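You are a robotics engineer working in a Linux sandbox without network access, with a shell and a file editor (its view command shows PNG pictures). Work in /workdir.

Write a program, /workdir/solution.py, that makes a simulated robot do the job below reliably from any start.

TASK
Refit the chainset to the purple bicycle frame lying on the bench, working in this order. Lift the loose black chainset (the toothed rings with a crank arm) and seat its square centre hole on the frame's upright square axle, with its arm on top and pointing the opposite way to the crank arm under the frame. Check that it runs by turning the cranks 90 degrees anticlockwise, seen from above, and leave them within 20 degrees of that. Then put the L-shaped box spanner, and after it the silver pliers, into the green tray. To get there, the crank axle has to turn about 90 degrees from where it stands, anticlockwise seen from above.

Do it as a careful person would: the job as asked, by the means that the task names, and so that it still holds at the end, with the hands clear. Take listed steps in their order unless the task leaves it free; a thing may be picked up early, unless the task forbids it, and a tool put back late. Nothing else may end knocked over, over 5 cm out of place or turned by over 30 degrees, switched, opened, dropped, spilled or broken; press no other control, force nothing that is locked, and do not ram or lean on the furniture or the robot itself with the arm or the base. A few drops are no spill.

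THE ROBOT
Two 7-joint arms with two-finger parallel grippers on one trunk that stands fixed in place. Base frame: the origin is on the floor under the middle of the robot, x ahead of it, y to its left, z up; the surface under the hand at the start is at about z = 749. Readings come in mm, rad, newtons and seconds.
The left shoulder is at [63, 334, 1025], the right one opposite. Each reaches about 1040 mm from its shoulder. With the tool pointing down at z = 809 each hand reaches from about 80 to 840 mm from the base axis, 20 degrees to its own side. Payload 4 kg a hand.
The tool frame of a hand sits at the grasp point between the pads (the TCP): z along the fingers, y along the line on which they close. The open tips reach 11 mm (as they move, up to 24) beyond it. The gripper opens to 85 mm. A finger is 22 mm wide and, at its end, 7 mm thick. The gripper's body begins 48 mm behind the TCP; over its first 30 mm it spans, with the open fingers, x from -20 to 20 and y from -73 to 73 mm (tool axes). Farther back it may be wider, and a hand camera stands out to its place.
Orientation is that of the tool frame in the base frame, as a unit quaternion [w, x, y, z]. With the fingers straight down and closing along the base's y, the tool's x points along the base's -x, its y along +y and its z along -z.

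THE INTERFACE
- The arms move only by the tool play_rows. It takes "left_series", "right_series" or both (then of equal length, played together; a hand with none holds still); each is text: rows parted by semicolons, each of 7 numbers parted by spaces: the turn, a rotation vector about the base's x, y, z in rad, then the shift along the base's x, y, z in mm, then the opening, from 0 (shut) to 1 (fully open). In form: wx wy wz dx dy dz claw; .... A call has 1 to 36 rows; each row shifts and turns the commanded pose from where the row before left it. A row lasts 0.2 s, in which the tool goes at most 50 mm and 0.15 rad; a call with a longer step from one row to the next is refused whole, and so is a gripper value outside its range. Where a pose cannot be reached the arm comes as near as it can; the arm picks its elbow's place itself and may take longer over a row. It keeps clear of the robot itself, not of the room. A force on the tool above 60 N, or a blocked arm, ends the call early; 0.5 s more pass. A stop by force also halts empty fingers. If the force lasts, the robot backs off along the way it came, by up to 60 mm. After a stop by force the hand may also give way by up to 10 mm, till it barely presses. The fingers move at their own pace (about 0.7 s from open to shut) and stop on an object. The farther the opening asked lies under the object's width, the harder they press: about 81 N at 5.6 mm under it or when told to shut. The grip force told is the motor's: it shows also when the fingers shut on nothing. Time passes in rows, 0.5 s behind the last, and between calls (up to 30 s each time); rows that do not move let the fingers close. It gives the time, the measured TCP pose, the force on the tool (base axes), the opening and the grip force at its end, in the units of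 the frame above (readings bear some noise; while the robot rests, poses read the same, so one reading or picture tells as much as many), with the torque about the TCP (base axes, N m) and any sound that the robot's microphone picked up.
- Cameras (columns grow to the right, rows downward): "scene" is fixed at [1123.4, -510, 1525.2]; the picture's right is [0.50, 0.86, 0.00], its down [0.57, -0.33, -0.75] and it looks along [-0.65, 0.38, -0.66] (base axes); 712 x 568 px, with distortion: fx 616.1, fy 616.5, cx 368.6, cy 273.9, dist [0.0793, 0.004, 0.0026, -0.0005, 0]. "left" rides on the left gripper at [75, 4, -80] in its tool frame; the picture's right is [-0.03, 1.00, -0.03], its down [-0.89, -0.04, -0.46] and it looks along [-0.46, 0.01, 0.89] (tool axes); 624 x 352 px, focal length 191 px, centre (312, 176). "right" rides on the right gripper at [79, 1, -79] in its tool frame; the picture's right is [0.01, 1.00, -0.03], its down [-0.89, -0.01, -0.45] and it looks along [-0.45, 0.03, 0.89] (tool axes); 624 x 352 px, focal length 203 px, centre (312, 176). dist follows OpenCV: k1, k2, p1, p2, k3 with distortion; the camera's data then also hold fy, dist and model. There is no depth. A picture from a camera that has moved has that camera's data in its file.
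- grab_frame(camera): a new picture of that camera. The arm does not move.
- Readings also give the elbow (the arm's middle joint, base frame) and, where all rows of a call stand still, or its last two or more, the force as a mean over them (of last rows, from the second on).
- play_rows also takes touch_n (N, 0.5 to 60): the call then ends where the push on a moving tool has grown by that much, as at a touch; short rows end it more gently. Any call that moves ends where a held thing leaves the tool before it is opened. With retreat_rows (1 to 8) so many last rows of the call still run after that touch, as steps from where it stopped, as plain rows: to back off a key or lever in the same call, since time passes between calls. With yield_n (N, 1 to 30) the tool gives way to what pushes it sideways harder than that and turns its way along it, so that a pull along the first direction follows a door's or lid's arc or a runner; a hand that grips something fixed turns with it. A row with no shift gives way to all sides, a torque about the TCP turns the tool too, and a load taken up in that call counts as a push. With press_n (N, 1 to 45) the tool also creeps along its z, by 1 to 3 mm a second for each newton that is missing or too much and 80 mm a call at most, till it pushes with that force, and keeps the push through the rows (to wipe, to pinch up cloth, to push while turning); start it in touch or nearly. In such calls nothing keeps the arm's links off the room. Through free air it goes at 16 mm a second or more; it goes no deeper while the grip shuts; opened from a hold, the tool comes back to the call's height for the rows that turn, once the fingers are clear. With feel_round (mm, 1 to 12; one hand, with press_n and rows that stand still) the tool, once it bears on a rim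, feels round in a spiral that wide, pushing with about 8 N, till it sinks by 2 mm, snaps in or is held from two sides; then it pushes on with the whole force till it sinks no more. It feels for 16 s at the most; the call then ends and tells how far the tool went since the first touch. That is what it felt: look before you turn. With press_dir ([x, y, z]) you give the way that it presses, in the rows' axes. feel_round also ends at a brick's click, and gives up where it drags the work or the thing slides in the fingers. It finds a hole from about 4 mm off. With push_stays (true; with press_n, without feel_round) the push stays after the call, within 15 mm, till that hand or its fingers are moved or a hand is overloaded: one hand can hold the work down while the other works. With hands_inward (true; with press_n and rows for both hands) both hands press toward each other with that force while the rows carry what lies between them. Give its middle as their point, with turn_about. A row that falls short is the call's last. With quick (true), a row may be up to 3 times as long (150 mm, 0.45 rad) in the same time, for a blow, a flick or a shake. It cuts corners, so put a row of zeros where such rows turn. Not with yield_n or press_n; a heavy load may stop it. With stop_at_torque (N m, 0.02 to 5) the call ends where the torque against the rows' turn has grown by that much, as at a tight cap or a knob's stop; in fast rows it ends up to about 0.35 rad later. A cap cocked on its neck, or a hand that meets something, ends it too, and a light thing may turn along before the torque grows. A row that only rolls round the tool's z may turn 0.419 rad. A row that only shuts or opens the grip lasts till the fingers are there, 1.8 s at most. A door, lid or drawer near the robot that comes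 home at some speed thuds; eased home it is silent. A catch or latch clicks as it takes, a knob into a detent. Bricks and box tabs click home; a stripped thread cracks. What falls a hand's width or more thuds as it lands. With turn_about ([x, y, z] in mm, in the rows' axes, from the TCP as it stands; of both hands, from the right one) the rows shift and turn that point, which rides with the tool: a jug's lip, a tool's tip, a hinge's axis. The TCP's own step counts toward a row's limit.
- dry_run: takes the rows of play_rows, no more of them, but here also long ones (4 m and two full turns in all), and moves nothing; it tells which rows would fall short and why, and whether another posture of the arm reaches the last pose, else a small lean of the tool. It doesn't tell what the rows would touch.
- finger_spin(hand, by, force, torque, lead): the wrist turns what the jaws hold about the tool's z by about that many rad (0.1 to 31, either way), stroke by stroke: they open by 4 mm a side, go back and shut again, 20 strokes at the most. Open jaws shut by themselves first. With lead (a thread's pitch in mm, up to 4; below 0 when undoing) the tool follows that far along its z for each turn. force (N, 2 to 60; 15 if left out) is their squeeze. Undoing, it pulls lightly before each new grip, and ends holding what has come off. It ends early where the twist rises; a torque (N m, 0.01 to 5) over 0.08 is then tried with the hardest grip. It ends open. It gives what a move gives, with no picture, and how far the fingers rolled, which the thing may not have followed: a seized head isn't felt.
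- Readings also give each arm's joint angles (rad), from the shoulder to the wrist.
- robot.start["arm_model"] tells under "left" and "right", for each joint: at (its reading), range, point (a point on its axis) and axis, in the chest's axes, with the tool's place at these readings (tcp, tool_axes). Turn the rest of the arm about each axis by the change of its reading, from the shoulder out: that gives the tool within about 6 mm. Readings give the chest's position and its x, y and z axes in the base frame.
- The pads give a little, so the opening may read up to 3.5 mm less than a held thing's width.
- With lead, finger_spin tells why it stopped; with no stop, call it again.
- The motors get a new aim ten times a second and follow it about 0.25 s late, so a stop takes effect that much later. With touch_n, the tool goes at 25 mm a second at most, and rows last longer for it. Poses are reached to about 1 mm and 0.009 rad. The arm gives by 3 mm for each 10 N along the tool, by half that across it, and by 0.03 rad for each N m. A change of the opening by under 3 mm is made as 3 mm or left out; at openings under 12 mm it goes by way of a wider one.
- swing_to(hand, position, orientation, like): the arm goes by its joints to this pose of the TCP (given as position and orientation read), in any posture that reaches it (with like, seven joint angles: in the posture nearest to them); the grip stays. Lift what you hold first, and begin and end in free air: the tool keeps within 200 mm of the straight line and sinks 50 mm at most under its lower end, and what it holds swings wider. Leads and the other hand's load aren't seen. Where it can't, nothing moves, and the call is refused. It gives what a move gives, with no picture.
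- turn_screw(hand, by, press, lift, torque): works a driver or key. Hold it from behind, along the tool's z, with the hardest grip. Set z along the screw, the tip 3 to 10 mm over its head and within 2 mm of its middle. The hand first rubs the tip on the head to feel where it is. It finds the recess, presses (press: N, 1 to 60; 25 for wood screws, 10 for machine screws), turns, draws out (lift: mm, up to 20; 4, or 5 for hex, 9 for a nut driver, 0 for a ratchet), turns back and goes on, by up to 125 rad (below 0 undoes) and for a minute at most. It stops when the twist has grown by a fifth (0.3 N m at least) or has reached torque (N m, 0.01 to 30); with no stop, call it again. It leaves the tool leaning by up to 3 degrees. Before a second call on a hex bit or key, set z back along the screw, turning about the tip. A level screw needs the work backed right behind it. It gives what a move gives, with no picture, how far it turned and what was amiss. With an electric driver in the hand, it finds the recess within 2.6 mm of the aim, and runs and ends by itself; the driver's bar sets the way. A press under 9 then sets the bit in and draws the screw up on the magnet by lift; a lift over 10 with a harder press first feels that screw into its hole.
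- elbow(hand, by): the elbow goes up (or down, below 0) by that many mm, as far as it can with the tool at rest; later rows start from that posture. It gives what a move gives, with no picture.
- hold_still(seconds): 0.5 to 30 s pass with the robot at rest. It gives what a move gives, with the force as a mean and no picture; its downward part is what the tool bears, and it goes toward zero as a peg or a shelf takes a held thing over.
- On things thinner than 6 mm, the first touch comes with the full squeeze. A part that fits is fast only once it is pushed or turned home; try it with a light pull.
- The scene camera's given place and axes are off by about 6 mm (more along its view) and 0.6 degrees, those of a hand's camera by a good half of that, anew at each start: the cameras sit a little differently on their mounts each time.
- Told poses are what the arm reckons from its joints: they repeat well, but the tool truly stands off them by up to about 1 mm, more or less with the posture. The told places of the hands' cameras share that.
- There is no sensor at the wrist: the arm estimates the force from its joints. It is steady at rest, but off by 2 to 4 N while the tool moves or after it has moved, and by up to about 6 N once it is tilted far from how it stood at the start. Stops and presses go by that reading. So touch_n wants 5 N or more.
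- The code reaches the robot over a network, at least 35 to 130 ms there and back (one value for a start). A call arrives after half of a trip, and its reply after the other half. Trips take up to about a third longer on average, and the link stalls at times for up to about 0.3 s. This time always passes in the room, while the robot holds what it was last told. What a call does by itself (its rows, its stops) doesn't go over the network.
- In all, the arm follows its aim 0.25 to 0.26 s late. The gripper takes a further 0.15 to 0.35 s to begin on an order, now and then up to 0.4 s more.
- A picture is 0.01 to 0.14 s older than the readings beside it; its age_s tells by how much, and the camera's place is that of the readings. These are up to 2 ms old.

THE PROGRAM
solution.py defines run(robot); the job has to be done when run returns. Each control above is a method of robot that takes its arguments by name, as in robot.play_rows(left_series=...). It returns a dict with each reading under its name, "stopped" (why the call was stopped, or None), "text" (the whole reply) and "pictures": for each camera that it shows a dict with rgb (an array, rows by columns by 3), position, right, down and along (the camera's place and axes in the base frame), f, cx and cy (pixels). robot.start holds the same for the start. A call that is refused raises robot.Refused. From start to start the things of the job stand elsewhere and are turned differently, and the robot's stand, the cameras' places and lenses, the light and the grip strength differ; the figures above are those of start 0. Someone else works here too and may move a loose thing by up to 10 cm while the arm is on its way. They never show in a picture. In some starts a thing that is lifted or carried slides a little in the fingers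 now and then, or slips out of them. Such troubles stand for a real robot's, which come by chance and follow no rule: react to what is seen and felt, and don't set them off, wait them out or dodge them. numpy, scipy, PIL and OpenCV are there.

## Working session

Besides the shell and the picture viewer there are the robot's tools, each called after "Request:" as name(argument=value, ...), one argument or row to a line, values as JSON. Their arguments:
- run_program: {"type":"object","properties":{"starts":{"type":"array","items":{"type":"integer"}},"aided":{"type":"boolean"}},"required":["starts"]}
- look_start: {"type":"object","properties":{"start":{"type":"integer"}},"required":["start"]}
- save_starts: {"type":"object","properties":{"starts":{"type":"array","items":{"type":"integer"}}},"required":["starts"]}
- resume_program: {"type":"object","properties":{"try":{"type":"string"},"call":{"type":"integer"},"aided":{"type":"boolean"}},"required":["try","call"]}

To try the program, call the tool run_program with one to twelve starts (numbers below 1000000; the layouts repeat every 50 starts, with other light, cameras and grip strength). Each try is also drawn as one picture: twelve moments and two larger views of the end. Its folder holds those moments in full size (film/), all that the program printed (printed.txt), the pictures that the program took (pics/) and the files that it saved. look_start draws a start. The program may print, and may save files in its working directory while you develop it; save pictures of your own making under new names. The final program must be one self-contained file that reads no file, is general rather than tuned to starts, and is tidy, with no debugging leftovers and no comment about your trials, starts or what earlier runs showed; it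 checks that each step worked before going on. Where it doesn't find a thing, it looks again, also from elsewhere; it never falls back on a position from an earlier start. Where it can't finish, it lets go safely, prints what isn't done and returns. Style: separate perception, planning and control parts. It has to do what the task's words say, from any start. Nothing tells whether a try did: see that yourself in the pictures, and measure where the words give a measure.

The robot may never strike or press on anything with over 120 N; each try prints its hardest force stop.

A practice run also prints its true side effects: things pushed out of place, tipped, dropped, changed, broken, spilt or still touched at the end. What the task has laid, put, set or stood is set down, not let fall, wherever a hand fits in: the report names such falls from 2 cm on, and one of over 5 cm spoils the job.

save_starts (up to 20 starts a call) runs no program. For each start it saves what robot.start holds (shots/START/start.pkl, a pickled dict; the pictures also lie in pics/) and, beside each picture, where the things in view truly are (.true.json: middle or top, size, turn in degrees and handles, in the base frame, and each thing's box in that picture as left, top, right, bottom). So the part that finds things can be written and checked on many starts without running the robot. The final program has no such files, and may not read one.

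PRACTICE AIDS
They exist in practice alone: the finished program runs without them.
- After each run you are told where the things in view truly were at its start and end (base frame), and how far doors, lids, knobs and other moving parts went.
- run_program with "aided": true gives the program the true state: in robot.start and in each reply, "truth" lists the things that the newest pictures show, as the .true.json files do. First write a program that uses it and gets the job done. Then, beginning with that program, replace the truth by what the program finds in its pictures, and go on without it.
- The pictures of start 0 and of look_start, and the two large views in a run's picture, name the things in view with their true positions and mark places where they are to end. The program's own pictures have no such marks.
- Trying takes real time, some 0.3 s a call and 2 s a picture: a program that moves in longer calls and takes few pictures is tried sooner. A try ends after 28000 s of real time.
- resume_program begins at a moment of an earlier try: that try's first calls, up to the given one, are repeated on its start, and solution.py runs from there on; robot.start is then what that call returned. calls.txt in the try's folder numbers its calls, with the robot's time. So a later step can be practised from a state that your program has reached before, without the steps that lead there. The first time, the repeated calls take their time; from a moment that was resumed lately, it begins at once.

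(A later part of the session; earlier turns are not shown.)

```bash
cd /workdir && ls && wc -l src/*.py && cat mk.sh && cat src/a_geometry.py src/b_shapes.py
```

```text
base.py
dimfit.py
e1.py
e2.py
e3.py
e4.py
e5.py
geo.py
inhand.py
lay.py
mk.sh
mont.py
off.py
pics
runs
rv.py
shots
solution.py
src
start0
sv.py
t1.py
t2.py
t3.py
t4.py
t5.py
tt.py
v
   92 src/a_geometry.py
  201 src/b_shapes.py
  298 src/c_perception.py
  194 src/d_planning.py
  137 src/e_control.py
  332 src/f_job.py
   50 src/z_dev.py
 1304 total
#!/bin/bash
cd /workdir
python - "$1" <<'P'
import glob,sys
parts=[open(f).read().strip('\n') for f in sorted(glob.glob('src/[a-f]_*.py'))]
s='\n\n\n'.join(parts)+'\n'
if sys.argv[1]!='final': s+=open('src/z_dev.py').read()
open('solution.py','w').write(s)
P
python -c "import solution" && wc -l solution.py
"""Refit a chainset to a bicycle frame, give the cranks a quarter turn and put two tools away.

The parts of this file: geometry, shapes, perception, planning, control and the job itself.
Lengths are in mm and angles in degrees, in the robot's base frame unless said otherwise.
"""
import contextlib
import itertools
from collections import namedtuple

import cv2
import numpy as np
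from scipy.ndimage import map_coordinates
from scipy.spatial.distance import cdist
from scipy.spatial.transform import Rotation

# ======================================================================================
# Geometry
# ======================================================================================

UP = np.array([0.0, 0.0, 1.0])


def wrap(angle):
    return (angle + 180.0) % 360.0 - 180.0


def direction(angle):
    return np.array([np.cos(np.radians(angle)), np.sin(np.radians(angle)), 0.0])


def bearing(vector):
    return float(np.degrees(np.arctan2(vector[1], vector[0])))


def rotation(vector):
    """The matrix of a rotation vector given in rad."""
    return Rotation.from_rotvec(vector).as_matrix()


def about_z(angle):
    c, s, _ = direction(angle)
    return np.array([[c, -s, 0.0], [s, c, 0.0], [0.0, 0.0, 1.0]])


def tool_axes(heading, tilt=0.0):
    """Fingers down with the camera's side toward `heading`, leaning that way by `tilt`."""
    c, s, _ = direction(tilt)
    return about_z(heading) @ np.array([[c, 0.0, s], [0.0, -1.0, 0.0], [s, 0.0, -c]])


class Pose:
    """A place and a set of axes."""

    def __init__(self, position, axes=None):
        self.p = np.array(position, float)
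        self.R = np.eye(3) if axes is None else axes

    def __matmul__(self, other):
        return Pose(self.p + self.R @ other.p, self.R @ other.R)

    def inverse(self):
        return Pose(-self.R.T @ self.p, self.R.T)

    def apply(self, points):
        return np.asarray(points, float) @ self.R.T + self.p

    def shifted(self, shift):
        return Pose(self.p + shift, self.R)

    def at_height(self, z):
        return Pose([self.p[0], self.p[1], z], self.R)

    def turn_to(self, other):
        """The rotation vector, in rad, that takes these axes to the other's."""
        return Rotation.from_matrix(other.R @ self.R.T).as_rotvec()

    def is_near(self, other, distance, angle):
        return (np.linalg.norm(other.p - self.p) <= distance
                and np.degrees(np.linalg.norm(self.turn_to(other))) <= angle)

    @property
    def yaw(self):
        return bearing(self.R[:, 0])

    @property
    def slope(self):
        return float(np.degrees(np.arccos(np.clip(abs(self.R[2, 2]), 0.0, 1.0))))


HALF_TURN = Pose([0.0, 0.0, 0.0], about_z(180))


# ======================================================================================
# Shapes: what the things look like from above, each in its own frame
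# ======================================================================================

# A stretch of outline: points, and normals that point to the side where `channel` is higher.
# An edge that is not `signed` may have either side brighter, as on polished steel.
Edge = namedtuple("Edge", "points normals channel signed")
Shape = namedtuple("Shape", "parts reach")


def circle(radius, z, angles, centre=(0.0, 0.0)):
    normals = np.array([direction(a) for a in angles])
    return normals * radius + [centre[0], centre[1], z], normals


def line(corners, spacing):
    """Even samples along a polyline of (x, y, z, ...) rows, with normals to its right."""
    corners = np.array(corners, float)
    steps = np.diff(corners[:, :2], axis=0)
    marks = np.r_[0.0, np.cumsum(np.linalg.norm(steps, axis=1))]
    count = max(1, round(marks[-1] / spacing))
    along = (np.arange(count) + 0.5) * marks[-1] / count
    samples = np.stack([np.interp(along, marks, column) for column in corners.T], axis=1)
    normals = [direction(bearing(steps[k - 1]) - 90.0) for k in np.searchsorted(marks, along)]
    return samples, np.array(normals)


def joined(*outlines):
    return tuple(np.vstack(arrays) for arrays in zip(*outlines))


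def tube(spine, spacing):
    """Both sides of a tube whose spine is a list of (x, y, z, radius)."""
    samples, normals = line(spine, spacing)
    return joined(*[(samples[:, :3] + side * normals * samples[:, 3:], side * normals)
                    for side in (1, -1)])


def rectangle(half_x, half_y, z, corner, spacing):
    sides = []
    for angle, out, half in zip((0, 90, 180, 270), (half_x, half_y) * 2, (half_y, half_x) * 2):
        side = line([(out, corner - half, z), (out, half - corner, z)], spacing)
        sides.append([array @ about_z(angle).T for array in side])
    return joined(*sides)


def mirrored(outline):
    return tuple(array * [1, -1, 1] for array in outline)


def darker(outline):
    return Edge(outline[0], outline[1], "light", True)


def richer(outline, channel):
    return Edge(outline[0], -outline[1], channel, True)


def steel(outline):
    return richer(outline, "cool")


def either(outline):
    return Edge(outline[0], outline[1], "light", False)


def balls(*spines):
    """Spheres, as rows of (x, y, z, radius), that fill tubes with these spines."""
    return np.vstack([np.linspace(a, b, 2 + int(np.linalg.norm(np.subtract(a, b)) / 14))
                      for spine in spines for a, b in zip(spine, spine[1:])])


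def placed(spheres, pose):
    return np.c_[pose.apply(spheres[:, :3]), spheres[:, 3]]


def shape(**parts):
    reach = max(np.linalg.norm(edge.points[:, :2], axis=1).max() for edge in parts.values())
    return Shape(parts, reach)


# The frame, from the middle of the axle's top. The x axis points away from the bench's edge.
AXLE_HEIGHT = 190.0
FRAME_TUBES = {
    "down": [(30, -9, -77, 18), (125, -48, -77, 28), (400, -167, -77, 28)],
    "link": [(20, 18, -80, 15), (176, 145, -80, 15)],
    "seat": [(288, -80, -77, 21), (312, 50, -77, 22), (300, 180, -77, 20)],
    "upper_stay": [(30, 68, -60, 11), (-5, 125, -58, 12), (-31, 200, -55, 12), (-83, 385, -55, 10)],
}
FRAME_EXTRAS = [
    [(30, 68, -110, 12), (-25, 170, -140, 12), (-70, 300, -165, 12), (-108, 430, -180, 14)],
    [(176, 145, -62, 12), (-85, 445, -55, 14), (-140, 496, -42, 22), (-208, 532, -50, 28)],
    [(-150, 490, -42, 22), (-200, 495, -45, 26), (-204, 452, -62, 26)],
    [(-7, 337, -39, 6), (-30, 490, -35, 6), (-100, 545, -35, 6), (-172, 528, -37, 14)],
    [(0, 0, -170, 24), (0, 0, -20, 24)],
]
FRAME = shape(**{name: richer(tube(spine, 14), "purple") for name, spine in FRAME_TUBES.items()})
FRAME_BODY = balls(*FRAME_TUBES.values(), *FRAME_EXTRAS)

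# The axle's square end, and the crank under the frame with x along its arm.
AXLE = shape(bore=darker(rectangle(4.0, 4.0, 0, 0.8, 0.9)),
             rim=richer(rectangle(5.75, 5.75, 0, 1.2, 1.3), "light"),
             cup=either(circle(22.5, -35.1, range(0, 360, 12))))
LOWER_CRANK = shape(arm=darker(tube([(60, 0, -151, 13), (146, 0, -149, 10.5)], 5)),
                    eye=either(circle(15.0, -145, range(-130, 131, 20), (163, 0))))
LOWER_CRANK_BODY = balls([(0, 0, -158, 18), (163, 0, -153, 15)])

# The chainset, from the middle of the hub's top, with x along its arm.
HUB_WIDTH = 36.0
HUB_DEPTH = 33.0
RING_FACE_DEPTH = 9.0
RING_RADIUS = 101.3
CRANK_ARM = [(102, 0, 5, 13.5), (128, 0, 8, 12.6), (156, 0, 10, 11.5)]
CRANK_LENGTH = 170.0
STUD_ANGLES = (59.2, 131.2, 203.2, 275.2)


def studs(pitch_radius, z, radius):
    return joined(*[circle(radius, z, range(0, 360, 45), pitch_radius * direction(angle))
                    for angle in STUD_ANGLES])


GAP_ANGLES = [a for a in range(20, 335, 4) if min(abs(a - s) for s in STUD_ANGLES) > 6]
RING = shape(guard=darker(circle(RING_RADIUS, -11.0, range(16, 345, 4))),
             gap=richer(circle(92.4, -15.6, GAP_ANGLES), "light"))
BOLTS = richer(studs(87.2, -7.15, 3.57), "light")
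RIVETS = richer(studs(48.1, -11.2, 2.28), "light")
CHAINSET_FAR = shape(**RING.parts, bolts=BOLTS, rivets=RIVETS, arm=darker(joined(
    tube(CRANK_ARM, 4), circle(15.0, 12, range(-110, 111, 20), (CRANK_LENGTH, 0)))))
CHAINSET_NEAR = shape(**RING.parts, bolts=BOLTS, rivets=RIVETS,
                      hole=darker(rectangle(6.13, 6.13, 0, 1.2, 1.0)))
CHAINSET_SEATED = shape(**RING.parts, bolts=BOLTS, rivets=RIVETS,
                        bore=darker(rectangle(4.0, 4.0, -1.5, 0.8, 0.9)))
CHAINSET_BODY = balls([(0, 0, -15, 18), (CRANK_LENGTH, 0, 5, 16)],
                      [(*(91 * direction(a))[:2], -15, 11) for a in range(0, 361, 15)],
                      [(*(55 * direction(a))[:2], -20, 14) for a in range(0, 361, 30)])

# The tray and the tools, from the surface that they lie on, with x along them.
TRAY_HALF = np.array([170.0, 85.0])
TRAY_HEIGHT = 40.0
TRAY_FLOOR = 3.0
TRAY_WALL = 6.0
TRAY = shape(rim=richer(rectangle(*TRAY_HALF, TRAY_HEIGHT - 2, 12, 7), "green"))

PLIERS_HANDLE = tube([(-126, 16.4, 5, 4.5), (-110, 18.2, 5, 4.5), (-92, 17.9, 5, 4.5),
                      (-72, 13.8, 5, 4.5), (-50, 7.5, 5, 4.5)], 6)
PLIERS_NECK = line([(-13, 5, 5), (-31, 7, 5), (-50, 12, 5)], 5)
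PLIERS_JAW = line([(62, 6.5, 8), (58, 9.5, 8), (46.5, 14.3, 8), (31, 17.6, 8), (16, 16.9, 8),
                   (2, 12.2, 8), (-5, 11, 8), (-10, 6.5, 8)], 4)
PLIERS = shape(left=steel(joined(PLIERS_HANDLE, PLIERS_NECK)),
               right=steel(mirrored(joined(PLIERS_HANDLE, PLIERS_NECK))),
               head=steel(joined(PLIERS_JAW, mirrored(PLIERS_JAW))))

SPANNER_OUTLINES = {
    "shaft": tube([(-58, 0, 15, 7), (80, 0, 15, 7)], 7),
    "socket": joined(tube([(88, 0, 15, 10.5), (112, 0, 15, 10.5)], 5),
                     line([(116, -7, 15), (116, 7, 15)], 3)),
    "bend": tube([(-60, 0, 16, 7), (-68, 2, 16, 7), (-75, 7, 16, 7), (-78, 15, 16, 7),
                  (-79, 30, 17, 7)], 5),
    "leg": joined(tube([(-79, 34, 18, 9.5), (-79, 48, 18, 9.5)], 4),
                  line([(-73, 52, 18), (-85, 52, 18)], 3)),
}
SPANNER = shape(**{name: steel(part) for name, part in SPANNER_OUTLINES.items()})
SPANNER_FLIPPED = shape(**{name: steel(mirrored(part)) for name, part in SPANNER_OUTLINES.items()})

# `grip` is where along the tool the fingers take it, `width` how thick it is there.
Tool = namedtuple("Tool", "name shapes grip width")
BOX_SPANNER = Tool("box spanner", (SPANNER, SPANNER_FLIPPED), 0.0, 19.0)
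SILVER_PLIERS = Tool("pliers", (PLIERS,), -20.0, 16.0)


def tool_body(model):
    points = np.vstack([edge.points for edge in model.parts.values()])[::3]
    return np.c_[points, np.full(len(points), 4.0)]


# The hand, a little open, in the tool frame: fingers, wrist, camera and the camera's bracket.
FINGERTIPS = np.array([(0, 23, 10, 12), (0, -23, 10, 12)], float)
HAND_BODY = np.vstack([FINGERTIPS] + [
    [(0, side * 26, -12, 14), (0, side * 38, -38, 22), (0, side * 42, -66, 26),
     (55, side * 25, -170, 28)] for side in (1, -1)] + [
    [(0, 0, z, 47) for z in range(-95, -320, -30)], [(70, 0, -85, 25), (50, 0, -120, 25)]])


def fingertip_reach(opening):
    """How far the fingertips stand beyond the TCP; they swing forward as they close."""
    return np.sqrt(57.15 ** 2 - (opening / 2 - 5.3) ** 2) - 33.15


def gripper_blocks(opening):
    """Convex blocks, as corner points in the tool frame, that cover the gripper."""
    half, tip = opening / 2, fingertip_reach(opening)
    sections = [[(14, half - 2, half + 12, tip + 2), (14, half - 2, half + 14, tip - 42)],
                [(16, half - 2, half + 20, tip - 40), (21, half - 6, half + 32, tip - 66)],
                [(21, half - 6, half + 32, tip - 64), (21, 0, 70, -100)],
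                [(34, 0, 40, -62), (38, 0, 42, -90)]]
    return [np.array([(sx * x, side * y, z) for x, inner, outer, z in block
                      for sx in (1, -1) for y in (inner, outer)])
            for block in sections for side in (1, -1)]
```

```bash
cd /workdir && cat src/c_perception.py
```

```text
# ======================================================================================
# Perception
# ======================================================================================

Sighting = namedtuple("Sighting", "pose score shape")
SLIDE = (0, 1, 5)
SLIDE_AND_RISE = (0, 1, 2, 5)
ALL_WAYS = (0, 1, 2, 3, 4, 5)
BENCH_GUESS = 749.0


def ramp(values, low, high):
    return np.clip((values - low) / (high - low), 0.0, 1.0)


def colour_channels(rgb):
    """Brightness and hues, scaled so that a clear edge is a step of about 1 or more."""
    rgb = np.asarray(rgb, np.float32)
    red, green, blue = cv2.split(cv2.GaussianBlur(rgb, (0, 0), 0.8))
    total = red + green + blue + 30.0
    return {"light": np.sqrt(cv2.GaussianBlur(rgb.mean(axis=2), (0, 0), 0.6) + 4.0),
            "purple": 3.0 * ramp((blue - green) / total, 0.02, 0.09),
            "green": 3.0 * ramp((green - red) / total, 0.04, 0.11),
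            "cool": 30.0 * (blue - np.maximum(red, green)) / total}


class View:
    """One picture with its camera's geometry and a mask of what is not hidden in it."""

    def __init__(self, picture, correction=(0.0, 0.0, 0.0)):
        self.origin = np.array(picture["position"], float) + correction
        self.axes = np.array([picture["right"], picture["down"], picture["along"]], float)
        self.focal = np.array([picture["f"], picture.get("fy", picture["f"])], float)
        self.centre = np.array([picture["cx"], picture["cy"]], float)
        self.distortion = picture.get("dist")
        self.channels = colour_channels(picture["rgb"])
        self.clear = np.zeros(self.channels["light"].shape, np.uint8)
        self.clear[2:-2, 2:-2] = 1

    def project(self, points):
        local = (np.asarray(points, float) - self.origin) @ self.axes.T
        flat = local[..., :2] / np.maximum(local[..., 2:], 1.0)
        if self.distortion is not None:
            k1, k2, p1, p2 = self.distortion[:4]
            x, y = flat[..., :1], flat[..., 1:]
            r2 = x * x + y * y
            flat = flat * (1 + k1 * r2 + k2 * r2 ** 2 + 2 * (p1 * y + p2 * x)) + r2 * [p2, p1]
        return np.clip(flat * self.focal + self.centre, -1e4, 1e4)

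    def hide(self, blocks):
        """Mask out what lies behind these convex blocks."""
        for corners in blocks:
            corners = corners[(corners - self.origin) @ self.axes[2] > 5.0]
            if len(corners) > 2:
                hull = cv2.convexHull(np.round(self.project(corners)).astype(np.int32))
                cv2.fillConvexPoly(self.clear, hull, 0)

    def sample(self, channel, pixels, order=1):
        return map_coordinates(self.channels[channel], [pixels[..., 1], pixels[..., 0]],
                               order=order, mode="nearest")

    def shows(self, pixels):
        return map_coordinates(self.clear, [pixels[..., 1], pixels[..., 0]], order=0) > 0

    def trace(self, edge, pose):
        """Where an edge falls in the picture, and its unit normals there."""
        points, normals = pose.apply(edge.points), edge.normals @ pose.R.T
        pixels = self.project(points)
        along = self.project(points + np.cross(pose.R[:, 2], normals)) - pixels
        across = along[:, ::-1] * [1, -1] / (np.linalg.norm(along, axis=1, keepdims=True) + 1e-9)
        outward = ((self.project(points + normals) - pixels) * across).sum(axis=1, keepdims=True)
        return pixels, np.where(outward < 0, -across, across)


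def edge_directions(gradient, signed, softness):
    """Gradients (complex) cut to about unit length; unsigned ones have their angle doubled."""
    size = np.abs(gradient) + 1e-9
    return (gradient / size) ** (1 if signed else 2) * size / np.hypot(size, softness)


def edge_field(views, grid, channel, signed):
    """Edge directions on a flat grid of points, averaged over the views that show them."""
    total, count = 0.0, 0.0
    for view in views:
        pixels = view.project(grid)
        plan = cv2.GaussianBlur(view.sample(channel, pixels), (0, 0), 0.8)
        shown = cv2.erode(view.shows(pixels).astype(np.uint8), np.ones((3, 3), np.uint8))
        along_x, along_y = np.gradient(plan)
        total = total + shown * edge_directions(along_x + 1j * along_y, signed, 0.15)
        count = count + shown
    return (total / np.maximum(count, 1.0)).astype(np.complex64)


def scan(views, model, plane, half_size, step, yaws, count=1):
    """The poses in a patch of a plane at which the model's outline fits the views best."""
    margin = int(model.reach / step) + 2
    cells = [2 * int(half / step) + 1 for half in half_size]
    xs, ys = [(np.arange(n + 2 * margin) - n // 2 - margin) * step for n in cells]
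    grid = np.stack(np.meshgrid(xs, ys, [0.0], indexing="ij"), axis=-1)[:, :, 0]
    fields, responses = {}, {}

    def response(edge, z, angle):
        layer = (edge.channel, edge.signed, 4 * step * round(z / (4 * step)))
        sector = round(angle * (1 if edge.signed else 2) / 22.5) % 16
        if layer not in fields:
            fields[layer] = edge_field(views, plane.apply(grid + layer[2] * UP), *layer[:2])
        if (layer, sector) not in responses:
            c, s, _ = 100 * direction(22.5 * sector)
            responses[layer, sector] = (c * fields[layer].real + s * fields[layer].imag).astype(np.int8)
        return responses[layer, sector]

    best, best_yaw = np.full(cells, -np.inf), np.zeros(cells)
    for yaw in yaws:
        score = np.zeros(cells, np.int16)
        for edge in model.parts.values():
            offsets = np.round(edge.points @ about_z(yaw).T / step).astype(int) + margin
            angles = np.degrees(np.arctan2(edge.normals[:, 1], edge.normals[:, 0])) + yaw
            for (i, j, _), z, angle in zip(offsets.tolist(), edge.points[:, 2].tolist(), angles.tolist()):
                score += response(edge, z, angle)[i:i + cells[0], j:j + cells[1]]
        best_yaw[score > best] = yaw
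        best = np.maximum(best, score)

    poses = []
    for _ in range(count):
        i, j = np.unravel_index(best.argmax(), best.shape)
        poses.append(plane @ Pose([xs[i + margin], ys[j + margin], 0.0], about_z(best_yaw[i, j])))
        best[max(i - 15, 0):i + 16, max(j - 15, 0):j + 16] = -np.inf
    return poses


def edge_offsets(view, edge, pixels, normals, reach):
    """For each outline point: how many pixels away the picture's edge lies, and its weight."""
    steps = np.arange(-reach - 0.5, reach + 0.6, 0.25)
    profile = view.sample(edge.channel, pixels[:, None] + normals[:, None] * steps[:, None], order=2)
    slope, steps = profile[:, 4:] - profile[:, :-4], steps[2:-2]
    slope = slope if edge.signed else np.abs(slope)
    peak = (slope * (1 - 0.4 * (steps / (reach + 1)) ** 2)).argmax(axis=1)
    near = np.abs(np.arange(len(steps)) - peak[:, None]) <= 3
    peak = np.where(near, slope, -np.inf).argmax(axis=1)
    inside = (peak > 0) & (peak < len(steps) - 1)
    peak = np.clip(peak, 1, len(steps) - 2)
    before, top, after = (slope[np.arange(len(peak)), peak + k] for k in (-1, 0, 1))
    fine = np.clip(0.5 * (before - after) / np.minimum(before - 2 * top + after, -1e-6), -1, 1)
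    offsets = steps[peak] + 0.25 * fine
    shown = view.shows(pixels) & view.shows(pixels + normals * offsets[:, None])
    return offsets, ramp(top, 0.08, 0.4) * inside * shown


def refine(views, model, pose, freedoms, reaches):
    """Move the pose until the outline lies on the edges, looking ever fewer pixels aside."""
    freedoms = list(freedoms)
    units = np.array([1.0, 1.0, 1.0] + [1.0 / model.reach] * 3)
    for reach in reaches:
        slopes, offsets, weights = [], [], []
        for view, edge in itertools.product(views, model.parts.values()):
            pixels, normals = view.trace(edge, pose)
            offset, weight = edge_offsets(view, edge, pixels, normals, reach)
            points = pose.apply(edge.points)
            moved = [view.project(points + twist[:3] + np.cross(twist[3:], points - pose.p))
                     for twist in np.diag(units)[freedoms]]
            slopes.append(((np.array(moved) - pixels) * normals).sum(axis=2).T)
            offsets.append(offset)
            weights.append(weight)
        slopes, offsets, weights = np.vstack(slopes), np.hstack(offsets), np.hstack(weights)
        change = np.zeros(len(freedoms))
        for tolerance in reach * np.array([0.6, 0.4, 0.25, 0.18, 0.18]):
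            trust = weights / (1 + ((offsets - slopes @ change) / tolerance) ** 2)
            normal = slopes.T @ (slopes * trust[:, None]) + 0.02 * np.eye(len(freedoms))
            change = np.linalg.solve(normal, slopes.T @ (trust * offsets))
        twist = np.zeros(6)
        twist[freedoms] = change * units[freedoms]
        pose = Pose(pose.p + twist[:3], rotation(twist[3:]) @ pose.R)
    return pose


def part_scores(views, model, pose):
    """For each part of the model, how well the views bear it out: 0 not at all, 1 fully."""
    scores = {}
    for name, edge in model.parts.items():
        total, shown_count = 0.0, 0.0
        for view in views:
            pixels, normals = view.trace(edge, pose)
            spots = pixels + normals * np.array([-0.6, 0.0, 0.6])[:, None, None]
            across, along = [view.sample(edge.channel, spots + way) - view.sample(edge.channel, spots - way)
                             for way in (normals, normals[:, ::-1] * [1, -1])]
            match = edge_directions(across + 1j * along, edge.signed, 0.3).real.max(axis=0)
            shown = view.shows(pixels)
            total += match[shown].sum()
            shown_count += shown.sum()
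        scores[name] = total / max(shown_count, 0.45 * len(edge.points))
    return scores


def judge(views, model, pose):
    """A sighting scores well only if every part of the model is borne out."""
    scores = list(part_scores(views, model, pose).values())
    return Sighting(pose, 0.6 * np.mean(scores) + 0.4 * min(scores), model)


def best_of(sightings):
    return max(sightings, key=lambda sighting: sighting.score)


def locate(views, model, plane, half_size, step, yaws, freedoms, count=3):
    poses = scan(views, model, plane, half_size, step, yaws, count)
    return best_of(judge(views, model, refine(views, model, pose, freedoms, (4, 3, 2, 2)))
                   for pose in poses)


def locate_anywhere(view, model, height, step, yaws, freedoms, count=3):
    """Search all of the bench that the arms can reach and that the view may show."""
    middle = np.clip(view.origin[1], -250.0, 250.0)
    return locate([view], model, Pose([560.0, middle, height]), (360, 560), step, yaws, freedoms, count)


def credible(sighting, least):
    return sighting if sighting.score >= least else None


def see_frame(view):
    height = BENCH_GUESS + AXLE_HEIGHT
    return credible(locate_anywhere(view, FRAME, height, 4, range(0, 360, 2), SLIDE, 2), 0.3)


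def see_axle(views, frame):
    """The top of the axle, turned so that x is the flat that faces along the lower crank."""
    square = best_of(locate(views, AXLE, frame.shifted(rise * UP), (24, 24), 0.7, range(0, 90, 5),
                            SLIDE_AND_RISE, 1) for rise in range(-18, 19, 6))
    crank = locate(views, LOWER_CRANK, square.pose, (2, 2), 2, range(0, 360, 1), (5,), 1)
    quarters = round(wrap(crank.pose.yaw - square.pose.yaw) / 90)
    pose = square.pose @ Pose([0, 0, 0], about_z(90 * quarters))
    return credible(Sighting(pose, min(square.score, crank.score), AXLE), 0.45)


def settle_chainset(view, model, guess, yaws):
    """Fit the ring, then its turn; if it doesn't fit as guessed, try it leaning every way."""
    def fit(pose, freedoms):
        pose = refine([view], RING, pose, freedoms, (8, 6, 4, 3, 2))
        pose = scan([view], model, pose, (4, 4), 1.3, yaws)[0]
        return judge([view], model, refine([view], model, pose, ALL_WAYS, (3, 2, 2, 1.5, 1.5)))

    sighting = fit(guess, (0, 1, 2))
    for lean in (0.25, 0.5):
        if sighting.score < 0.75:
            sighting = best_of([sighting] + [fit(guess @ Pose([0, 0, 0], rotation(lean * direction(way))), range(5))
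                                             for way in range(0, 360, 60)])
    return sighting


def see_chainset(view, bench):
    rings = [locate_anywhere(view, RING, bench + HUB_DEPTH + rise, 3, [0], (0, 1, 2), 2)
             for rise in range(-10, 171, 15)]
    sightings = []
    while rings and len(sightings) < 3 and not any(sighting.score > 0.75 for sighting in sightings):
        guess = best_of(rings).pose
        sightings.append(settle_chainset(view, CHAINSET_FAR, guess, np.arange(0, 360, 1.5)))
        rings = [ring for ring in rings if not ring.pose.is_near(guess, 40, 180)]
    return credible(best_of(sightings), 0.55)


def see_chainset_closely(view, model, expected):
    """The chainset's pose to a fraction of a millimetre, from just above its hub."""
    sighting = judge([view], model, refine([view], model, expected, ALL_WAYS, (8, 6, 4, 3, 2, 2, 1.5)))
    if sighting.score < 0.85:
        ring = best_of(locate([view], RING, expected.shifted(rise * UP), (110, 110), 2, [0], (0, 1, 2), 1)
                       for rise in range(-16, 17, 8))
        sighting = best_of([sighting, settle_chainset(view, model, ring.pose, range(-30, 31))])
    return credible(sighting, 0.55)


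def see_tray(view, bench):
    return credible(locate_anywhere(view, TRAY, bench, 3, range(0, 180, 2), SLIDE, 1), 0.5)


def see_tray_again(view, known):
    """The tray where it was, unless the view plainly shows it elsewhere."""
    same = judge([view], TRAY, refine([view], TRAY, known, SLIDE, (8, 5, 3, 2)))
    moved = locate([view], TRAY, known, (120, 120), 3, range(-40, 41, 2), SLIDE, 1)
    return credible(moved if moved.score > same.score + 0.08 else same, 0.4)


def see_tool(view, tool, bench):
    return credible(best_of(locate_anywhere(view, model, bench, 2, range(0, 360, 3), SLIDE, 4)
                            for model in tool.shapes), 0.68)


def see_tool_closely(view, model, expected):
    return credible(locate([view], model, expected, (110, 110), 2, range(-45, 46, 3), SLIDE_AND_RISE, 2), 0.55)


def clutter(view, points):
    """How far the bench at these points strays from one even colour; inf if it isn't in view."""
    pixels = view.project(points)
    if not view.shows(pixels).all():
        return np.inf
    return np.ptp(view.sample("cool", pixels)) + 0.2 * np.ptp(view.sample("light", pixels))
```

```bash
cd /workdir && cat src/d_planning.py src/e_control.py
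```

```text
# ======================================================================================
# Planning
# ======================================================================================

SHOULDERS = {"left": np.array([60.0, 330.0, 1025.0]), "right": np.array([60.0, -330.0, 1025.0])}
HAND_LENGTH = 310.0
WRIST_NEAREST, WRIST_FARTHEST = 275.0, 720.0
TWIST_LIMIT = 150.0
LEAST_CLEARANCE, AMPLE_CLEARANCE = 10.0, 35.0
HOVER = 90.0


def wrist_offset(side, pose):
    return pose.p - HAND_LENGTH * pose.R[:, 2] - SHOULDERS[side]


def wrist_twist(side, pose):
    return wrap(pose.yaw - bearing(wrist_offset(side, pose)))


def reaches(side, *poses):
    return all(WRIST_NEAREST <= np.linalg.norm(wrist_offset(side, pose)) <= WRIST_FARTHEST
               and abs(wrist_twist(side, pose)) <= TWIST_LIMIT for pose in poses)


def reaches_down_to(side, pose):
    return reaches(side, pose, pose.shifted(HOVER * UP))


def drawn_in(side, pose):
    """The pose, moved level toward the shoulder as far as it takes to reach it."""
    offset = wrist_offset(side, pose)
    excess = np.hypot(*offset[:2]) - np.sqrt(WRIST_FARTHEST ** 2 - offset[2] ** 2)
    return pose.shifted(-max(excess, 0.0) * direction(bearing(offset)))


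def interpolate(side, waypoints, pace):
    """Poses at most `pace` apart through the waypoints, turning the way that the wrist can."""
    poses = [waypoints[0]]
    for start, goal in zip(waypoints, waypoints[1:]):
        swing = wrap(bearing(wrist_offset(side, goal)) - bearing(wrist_offset(side, start)))
        turn = swing + wrist_twist(side, goal) - wrist_twist(side, start)
        lean = Rotation.from_matrix(about_z(-turn) @ goal.R @ start.R.T).as_rotvec()
        angle = abs(np.radians(turn)) + np.linalg.norm(lean)
        count = int(np.ceil(max(np.linalg.norm(goal.p - start.p) / pace, angle / 0.14)))
        poses += [Pose(start.p + t * (goal.p - start.p), about_z(t * turn) @ rotation(t * lean) @ start.R)
                  for t in np.linspace(0, 1, count + 1)[1:]]
    return poses


def clearance(body, pose, obstacles, rise=0.0):
    """The least gap between two sets of spheres, as the body moves up from the pose by `rise`."""
    centres = pose.apply(body[:, :3])
    above = obstacles[:, 2] - centres[:, 2:]
    distances = np.hypot(cdist(centres[:, :2], obstacles[:, :2]), above - np.clip(above, 0.0, rise))
    return np.min(distances - obstacles[:, 3] - body[:, 3:], initial=np.inf)


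def plan_gap(spheres, others):
    """The least gap between two sets of spheres, seen from above."""
    return (cdist(spheres[:, :2], others[:, :2]) - others[:, 3] - spheres[:, 3:]).min()


def plan_route(side, start, goal, body, obstacles, heights):
    """Waypoints up, across and down, at the first of the heights at which there is room."""
    best_room, best_route = -np.inf, None
    at_ends = min(clearance(body, pose, obstacles) for pose in (start, goal))
    for height in heights:
        height = max(height, start.p[2], goal.p[2])
        rise, fall = (drawn_in(side, pose.at_height(height)) for pose in (start, goal))
        tightest = min(interpolate(side, [rise, fall], 20), key=lambda pose: clearance(body, pose, obstacles))
        for detour in (0, 40, 80, 120, 160):
            route = [rise, tightest.shifted([-detour, 0, 0]), fall, goal] if detour else [rise, fall, goal]
            if detour and not reaches(side, route[1]):
                continue
            room = min(clearance(body, pose, obstacles) for pose in interpolate(side, [start] + route, 20))
            if room >= min(AMPLE_CLEARANCE, at_ends - 2):
                return route
            if room > best_room:
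                best_room, best_route = room, route
    return best_route if best_room >= min(LEAST_CLEARANCE, at_ends - 5) else None


def turned_about(pose, centre, angle):
    return Pose(centre + about_z(angle) @ (pose.p - centre), about_z(angle) @ pose.R)


def hub_grip(skew, tilt):
    """The hand in the chainset's frame, leaning over the arm with the pads' corners on the hub."""
    axes = tool_axes(180 + skew, tilt)
    corner = axes @ [-11.0, 0.0, fingertip_reach(HUB_WIDTH)]
    return Pose(-corner - (RING_FACE_DEPTH - 2.5) * UP, axes)


def plan_hub_grip(side, chainset_poses):
    """The least leaning grip with which the arm can hold the chainset in all these poses."""
    options = sorted(itertools.product(range(-10, 36, 5), range(30, 46, 3)),
                     key=lambda option: abs(option[0] - 10) + 3 * option[1])
    grips = (hub_grip(*option) for option in options)
    return next((grip for grip in grips if reaches(side, *[pose @ grip for pose in chainset_poses])), None)


def tool_grips(tool):
    """The hand in the tool's frame, with the fingertips just off the bench, either way round."""
    height = fingertip_reach(tool.width) + 1.5
    return [Pose([tool.grip, 0, height], tool_axes(heading)) for heading in (0, 180)]


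def loaded_hand(load, grip):
    return np.vstack([HAND_BODY, placed(load, grip.inverse())])


def footprint(load, grip):
    return np.vstack([load, placed(FINGERTIPS, grip)])


def cheapest_first(options):
    return sorted((option for option in options if option[0] < np.inf), key=lambda option: option[0])


def crowding(room):
    return max(AMPLE_CLEARANCE - room, 0.0) ** 2 / 5 if room >= LEAST_CLEARANCE else np.inf


def tray_places(side, load, grip, tray, obstacles):
    """The cost and pose of each place in the tray where this hand can lay what it holds."""
    obstacles = obstacles[(np.abs(tray.inverse().apply(obstacles[:, :3])[:, :2]) < TRAY_HALF + 90).all(axis=1)]
    body, places = loaded_hand(load, grip), []
    for yaw in (0, 180, 12, -12, 168, -168, 25, -25, 155, -155):
        turned = placed(footprint(load, grip), Pose([0, 0, 0], about_z(yaw)))
        low = (turned[:, 3:] - turned[:, :2]).max(axis=0) - TRAY_HALF + TRAY_WALL
        high = TRAY_HALF - TRAY_WALL - (turned[:, 3:] + turned[:, :2]).max(axis=0)
        for spot in itertools.product(range(-96, 97, 12), range(-45, 46, 5)):
            margin = min(*(spot - low), *(high - spot))
            if margin < 8:
                continue
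            place = tray @ Pose([*spot, TRAY_FLOOR], about_z(yaw))
            if reaches_down_to(side, place @ grip):
                cost = (2 * max(16 - margin, 0) + 0.1 * abs(spot[0]) + 0.3 * abs(wrap(2 * yaw))
                        + crowding(clearance(body, place @ grip, obstacles, HOVER)))
                places.append((cost, place))
    return cheapest_first(places)


def plan_tray_place(side, load, grip, tray, obstacles, neighbours):
    """The cost and pose of the best place beside the other tool.

    `neighbours` lists the cost and the spheres of each place where that one lies or may be laid.
    """
    best = (np.inf, None)
    for own_cost, place in tray_places(side, load, grip, tray, obstacles):
        tool, tips = placed(load, place), placed(FINGERTIPS, place @ grip)
        for other_cost, other in neighbours:
            if own_cost + other_cost >= best[0]:
                break
            cost = (own_cost + other_cost + 5 * np.clip(10 - plan_gap(tool, other), 0, 12)
                    + 10 * max(4 - plan_gap(tips, other), 0))
            best = (cost, place) if cost < best[0] else best
    return best


def places_to_keep_free(tool, tray, obstacles):
    """Where a tool may be laid later, in the form that plan_tray_place takes as neighbours."""
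    load = tool_body(tool.shapes[0])
    places = cheapest_first(place for side, grip in itertools.product(SHOULDERS, tool_grips(tool))
                            for place in tray_places(side, load, grip, tray, obstacles))
    return [(cost, placed(load, place)) for cost, place in places[:400]]


def possible_picks(tool, pose, obstacles):
    """The cost, hand and grip of each way to take a tool where it lies."""
    picks = []
    for side, grip in itertools.product(SHOULDERS, tool_grips(tool)):
        if reaches_down_to(side, pose @ grip):
            cost = crowding(clearance(HAND_BODY, pose @ grip, obstacles, HOVER))
            picks.append((cost + 0.03 * abs(wrist_twist(side, pose @ grip)), side, grip))
    return cheapest_first(picks)


def handover_places(side, grip, tool, load, corners, obstacles):
    """Places that both hands reach, between three corners that are known to be on the bench."""
    for a, b, yaw in itertools.product(np.arange(0.1, 0.9, 0.04), np.arange(0.04, 0.5, 0.06), range(0, 360, 45)):
        place = Pose(corners[0] + a * (corners[1] - corners[0]) + b * (corners[2] - corners[0]), about_z(yaw))
        if (a + b < 1 and reaches_down_to(side, place @ grip)
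                and any(other != side and cost < 5 for cost, other, _ in possible_picks(tool, place, obstacles))
                and clearance(loaded_hand(load, grip), place @ grip, obstacles, HOVER) > AMPLE_CLEARANCE):
            yield place


def lies_in(tray, sighting):
    inside = (tray.inverse() @ sighting.pose).apply(tool_body(sighting.shape)[:, :3])
    return bool((np.abs(inside[:, :2]) < TRAY_HALF + 2).all())


# ======================================================================================
# Control
# ======================================================================================

FULLY_OPEN = 85.0
ROWS_PER_CALL = 36
STILL = np.zeros(6)


class Setback(Exception):
    """A step did not work out; it may on another try."""


class Hand:
    """One arm with its gripper and camera. Both hands share the dict of latest readings."""

    def __init__(self, robot, side, readings):
        self.robot, self.side, self.readings = robot, side, readings
        self.gap = FULLY_OPEN
        self.camera_error = np.zeros(3)
        self.taken_from = None
        self.sounds = ""

    def reading(self, name):
        return self.readings[f"{self.side}_{name}"]

    @property
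    def pose(self):
        w, x, y, z = self.reading("orientation")
        return Pose(self.reading("position"), Rotation.from_quat([x, y, z, w]).as_matrix())

    @property
    def opening(self):
        return self.reading("opening")

    @property
    def is_holding(self):
        return self.gap == 0 and self.opening > 4

    def look(self):
        picture = self.robot.grab_frame(camera=self.side)["pictures"][self.side]
        view = View(picture, self.pose.R @ self.camera_error)
        view.hide([self.pose.apply(block) for block in gripper_blocks(self.opening)])
        return view

    def play(self, steps, **options):
        """Play steps of (turn, shift); returns why they were stopped, if they were."""
        rows = [" ".join(f"{value:.5f}" for value in (*step, self.gap / FULLY_OPEN)) for step in steps]
        for first in range(0, len(rows), ROWS_PER_CALL):
            series = {f"{self.side}_series": "; ".join(rows[first:first + ROWS_PER_CALL])}
            try:
                reply = self.robot.play_rows(**series, **options)
            except self.robot.Refused as refusal:
                raise Setback(f"a move was refused: {refusal}") from refusal
            self.readings.update(reply)
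            self.sounds += str(reply.get("heard", ""))
            if reply["stopped"]:
                return reply["stopped"]
        return None

    def follow(self, poses, **options):
        steps = [np.r_[a.turn_to(b), b.p - a.p] for a, b in zip(poses, poses[1:])]
        return self.play(steps + [STILL], **options)

    def move(self, *waypoints, pace=45.0):
        """Go through free air, and make sure of arriving."""
        for _ in range(3):
            stop = self.follow(interpolate(self.side, [self.pose, *waypoints], pace))
            if stop:
                raise Setback(f"the {self.side} arm stopped: {stop}")
            waypoints = waypoints[-1:]
            if self.pose.is_near(waypoints[0], 3.5, 1.5) or not self.pose.is_near(waypoints[0], 80, 40):
                break
        if not self.pose.is_near(waypoints[0], 8, 3):
            raise Setback(f"the {self.side} arm fell short of its goal")

    def swing(self, goal, posture):
        """Go to a pose and leave the arm in a posture like the given one."""
        try:
            x, y, z, w = Rotation.from_matrix(goal.R).as_quat().tolist()
            self.readings.update(self.robot.swing_to(hand=self.side, position=goal.p.tolist(),
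                                                     orientation=[w, x, y, z], like=list(posture)))
        except self.robot.Refused:
            pass
        if not self.pose.is_near(goal, 8, 3):
            self.move(goal)

    def unwind(self):
        """Roll the wrist to the middle of its range."""
        roll = self.reading("joint angles")[6] * (-1 if self.side == "left" else 1)
        count = int(abs(roll) / 0.35) + 1
        self.play([np.r_[self.pose.R[:, 2] * roll / count, 0, 0, 0]] * count)

    def rise(self, height, pace=30.0):
        self.move(drawn_in(self.side, self.pose.shifted(height * UP)), pace=pace)

    def touch_down(self, expected, force, beyond=18.0):
        """Go down, slowly near the expected pose, until something is felt; False if nothing is."""
        for threshold in (force, force + 4):
            slow_from = expected.at_height(min(self.pose.p[2], expected.p[2] + 9))
            poses = (interpolate(self.side, [self.pose, slow_from], 4.5)
                     + interpolate(self.side, [slow_from, expected.shifted(-beyond * UP)], 2.0)[1:])
            was_holding = self.is_holding
            if not self.follow(poses, touch_n=threshold):
                return False
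            if was_holding and not self.is_holding:
                raise Setback("the load left the fingers on the way down")
            if self.pose.p[2] < expected.p[2] + 8:
                break
        return True

    def press_down(self, force, seconds, **options):
        self.play([STILL] * round(5 * seconds), press_n=force, press_dir=[0, 0, -1], **options)

    def set_gap(self, gap):
        self.gap = gap
        self.play([STILL] * 2)

    def grasp(self, expected, gap, widths, lift):
        """Feel for the surface beside a thing with the open fingers, lift off it and shut them."""
        self.set_gap(gap)
        if not self.touch_down(expected.shifted(-lift * UP), 6):
            raise Setback("the fingers felt nothing where the thing was seen")
        self.play([np.r_[0, 0, 0, lift * UP]])
        self.set_gap(0)
        if not widths[0] <= self.opening <= widths[1]:
            raise Setback(f"the fingers shut to {self.opening:.0f} mm, which does not fit the thing")

    def release(self):
        """Open just enough, and draw the fingers up and away."""
        self.taken_from = None
        if self.gap == 0:
            self.set_gap(min(self.opening + 16, FULLY_OPEN))
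        self.rise(HOVER)
        self.set_gap(FULLY_OPEN)
```

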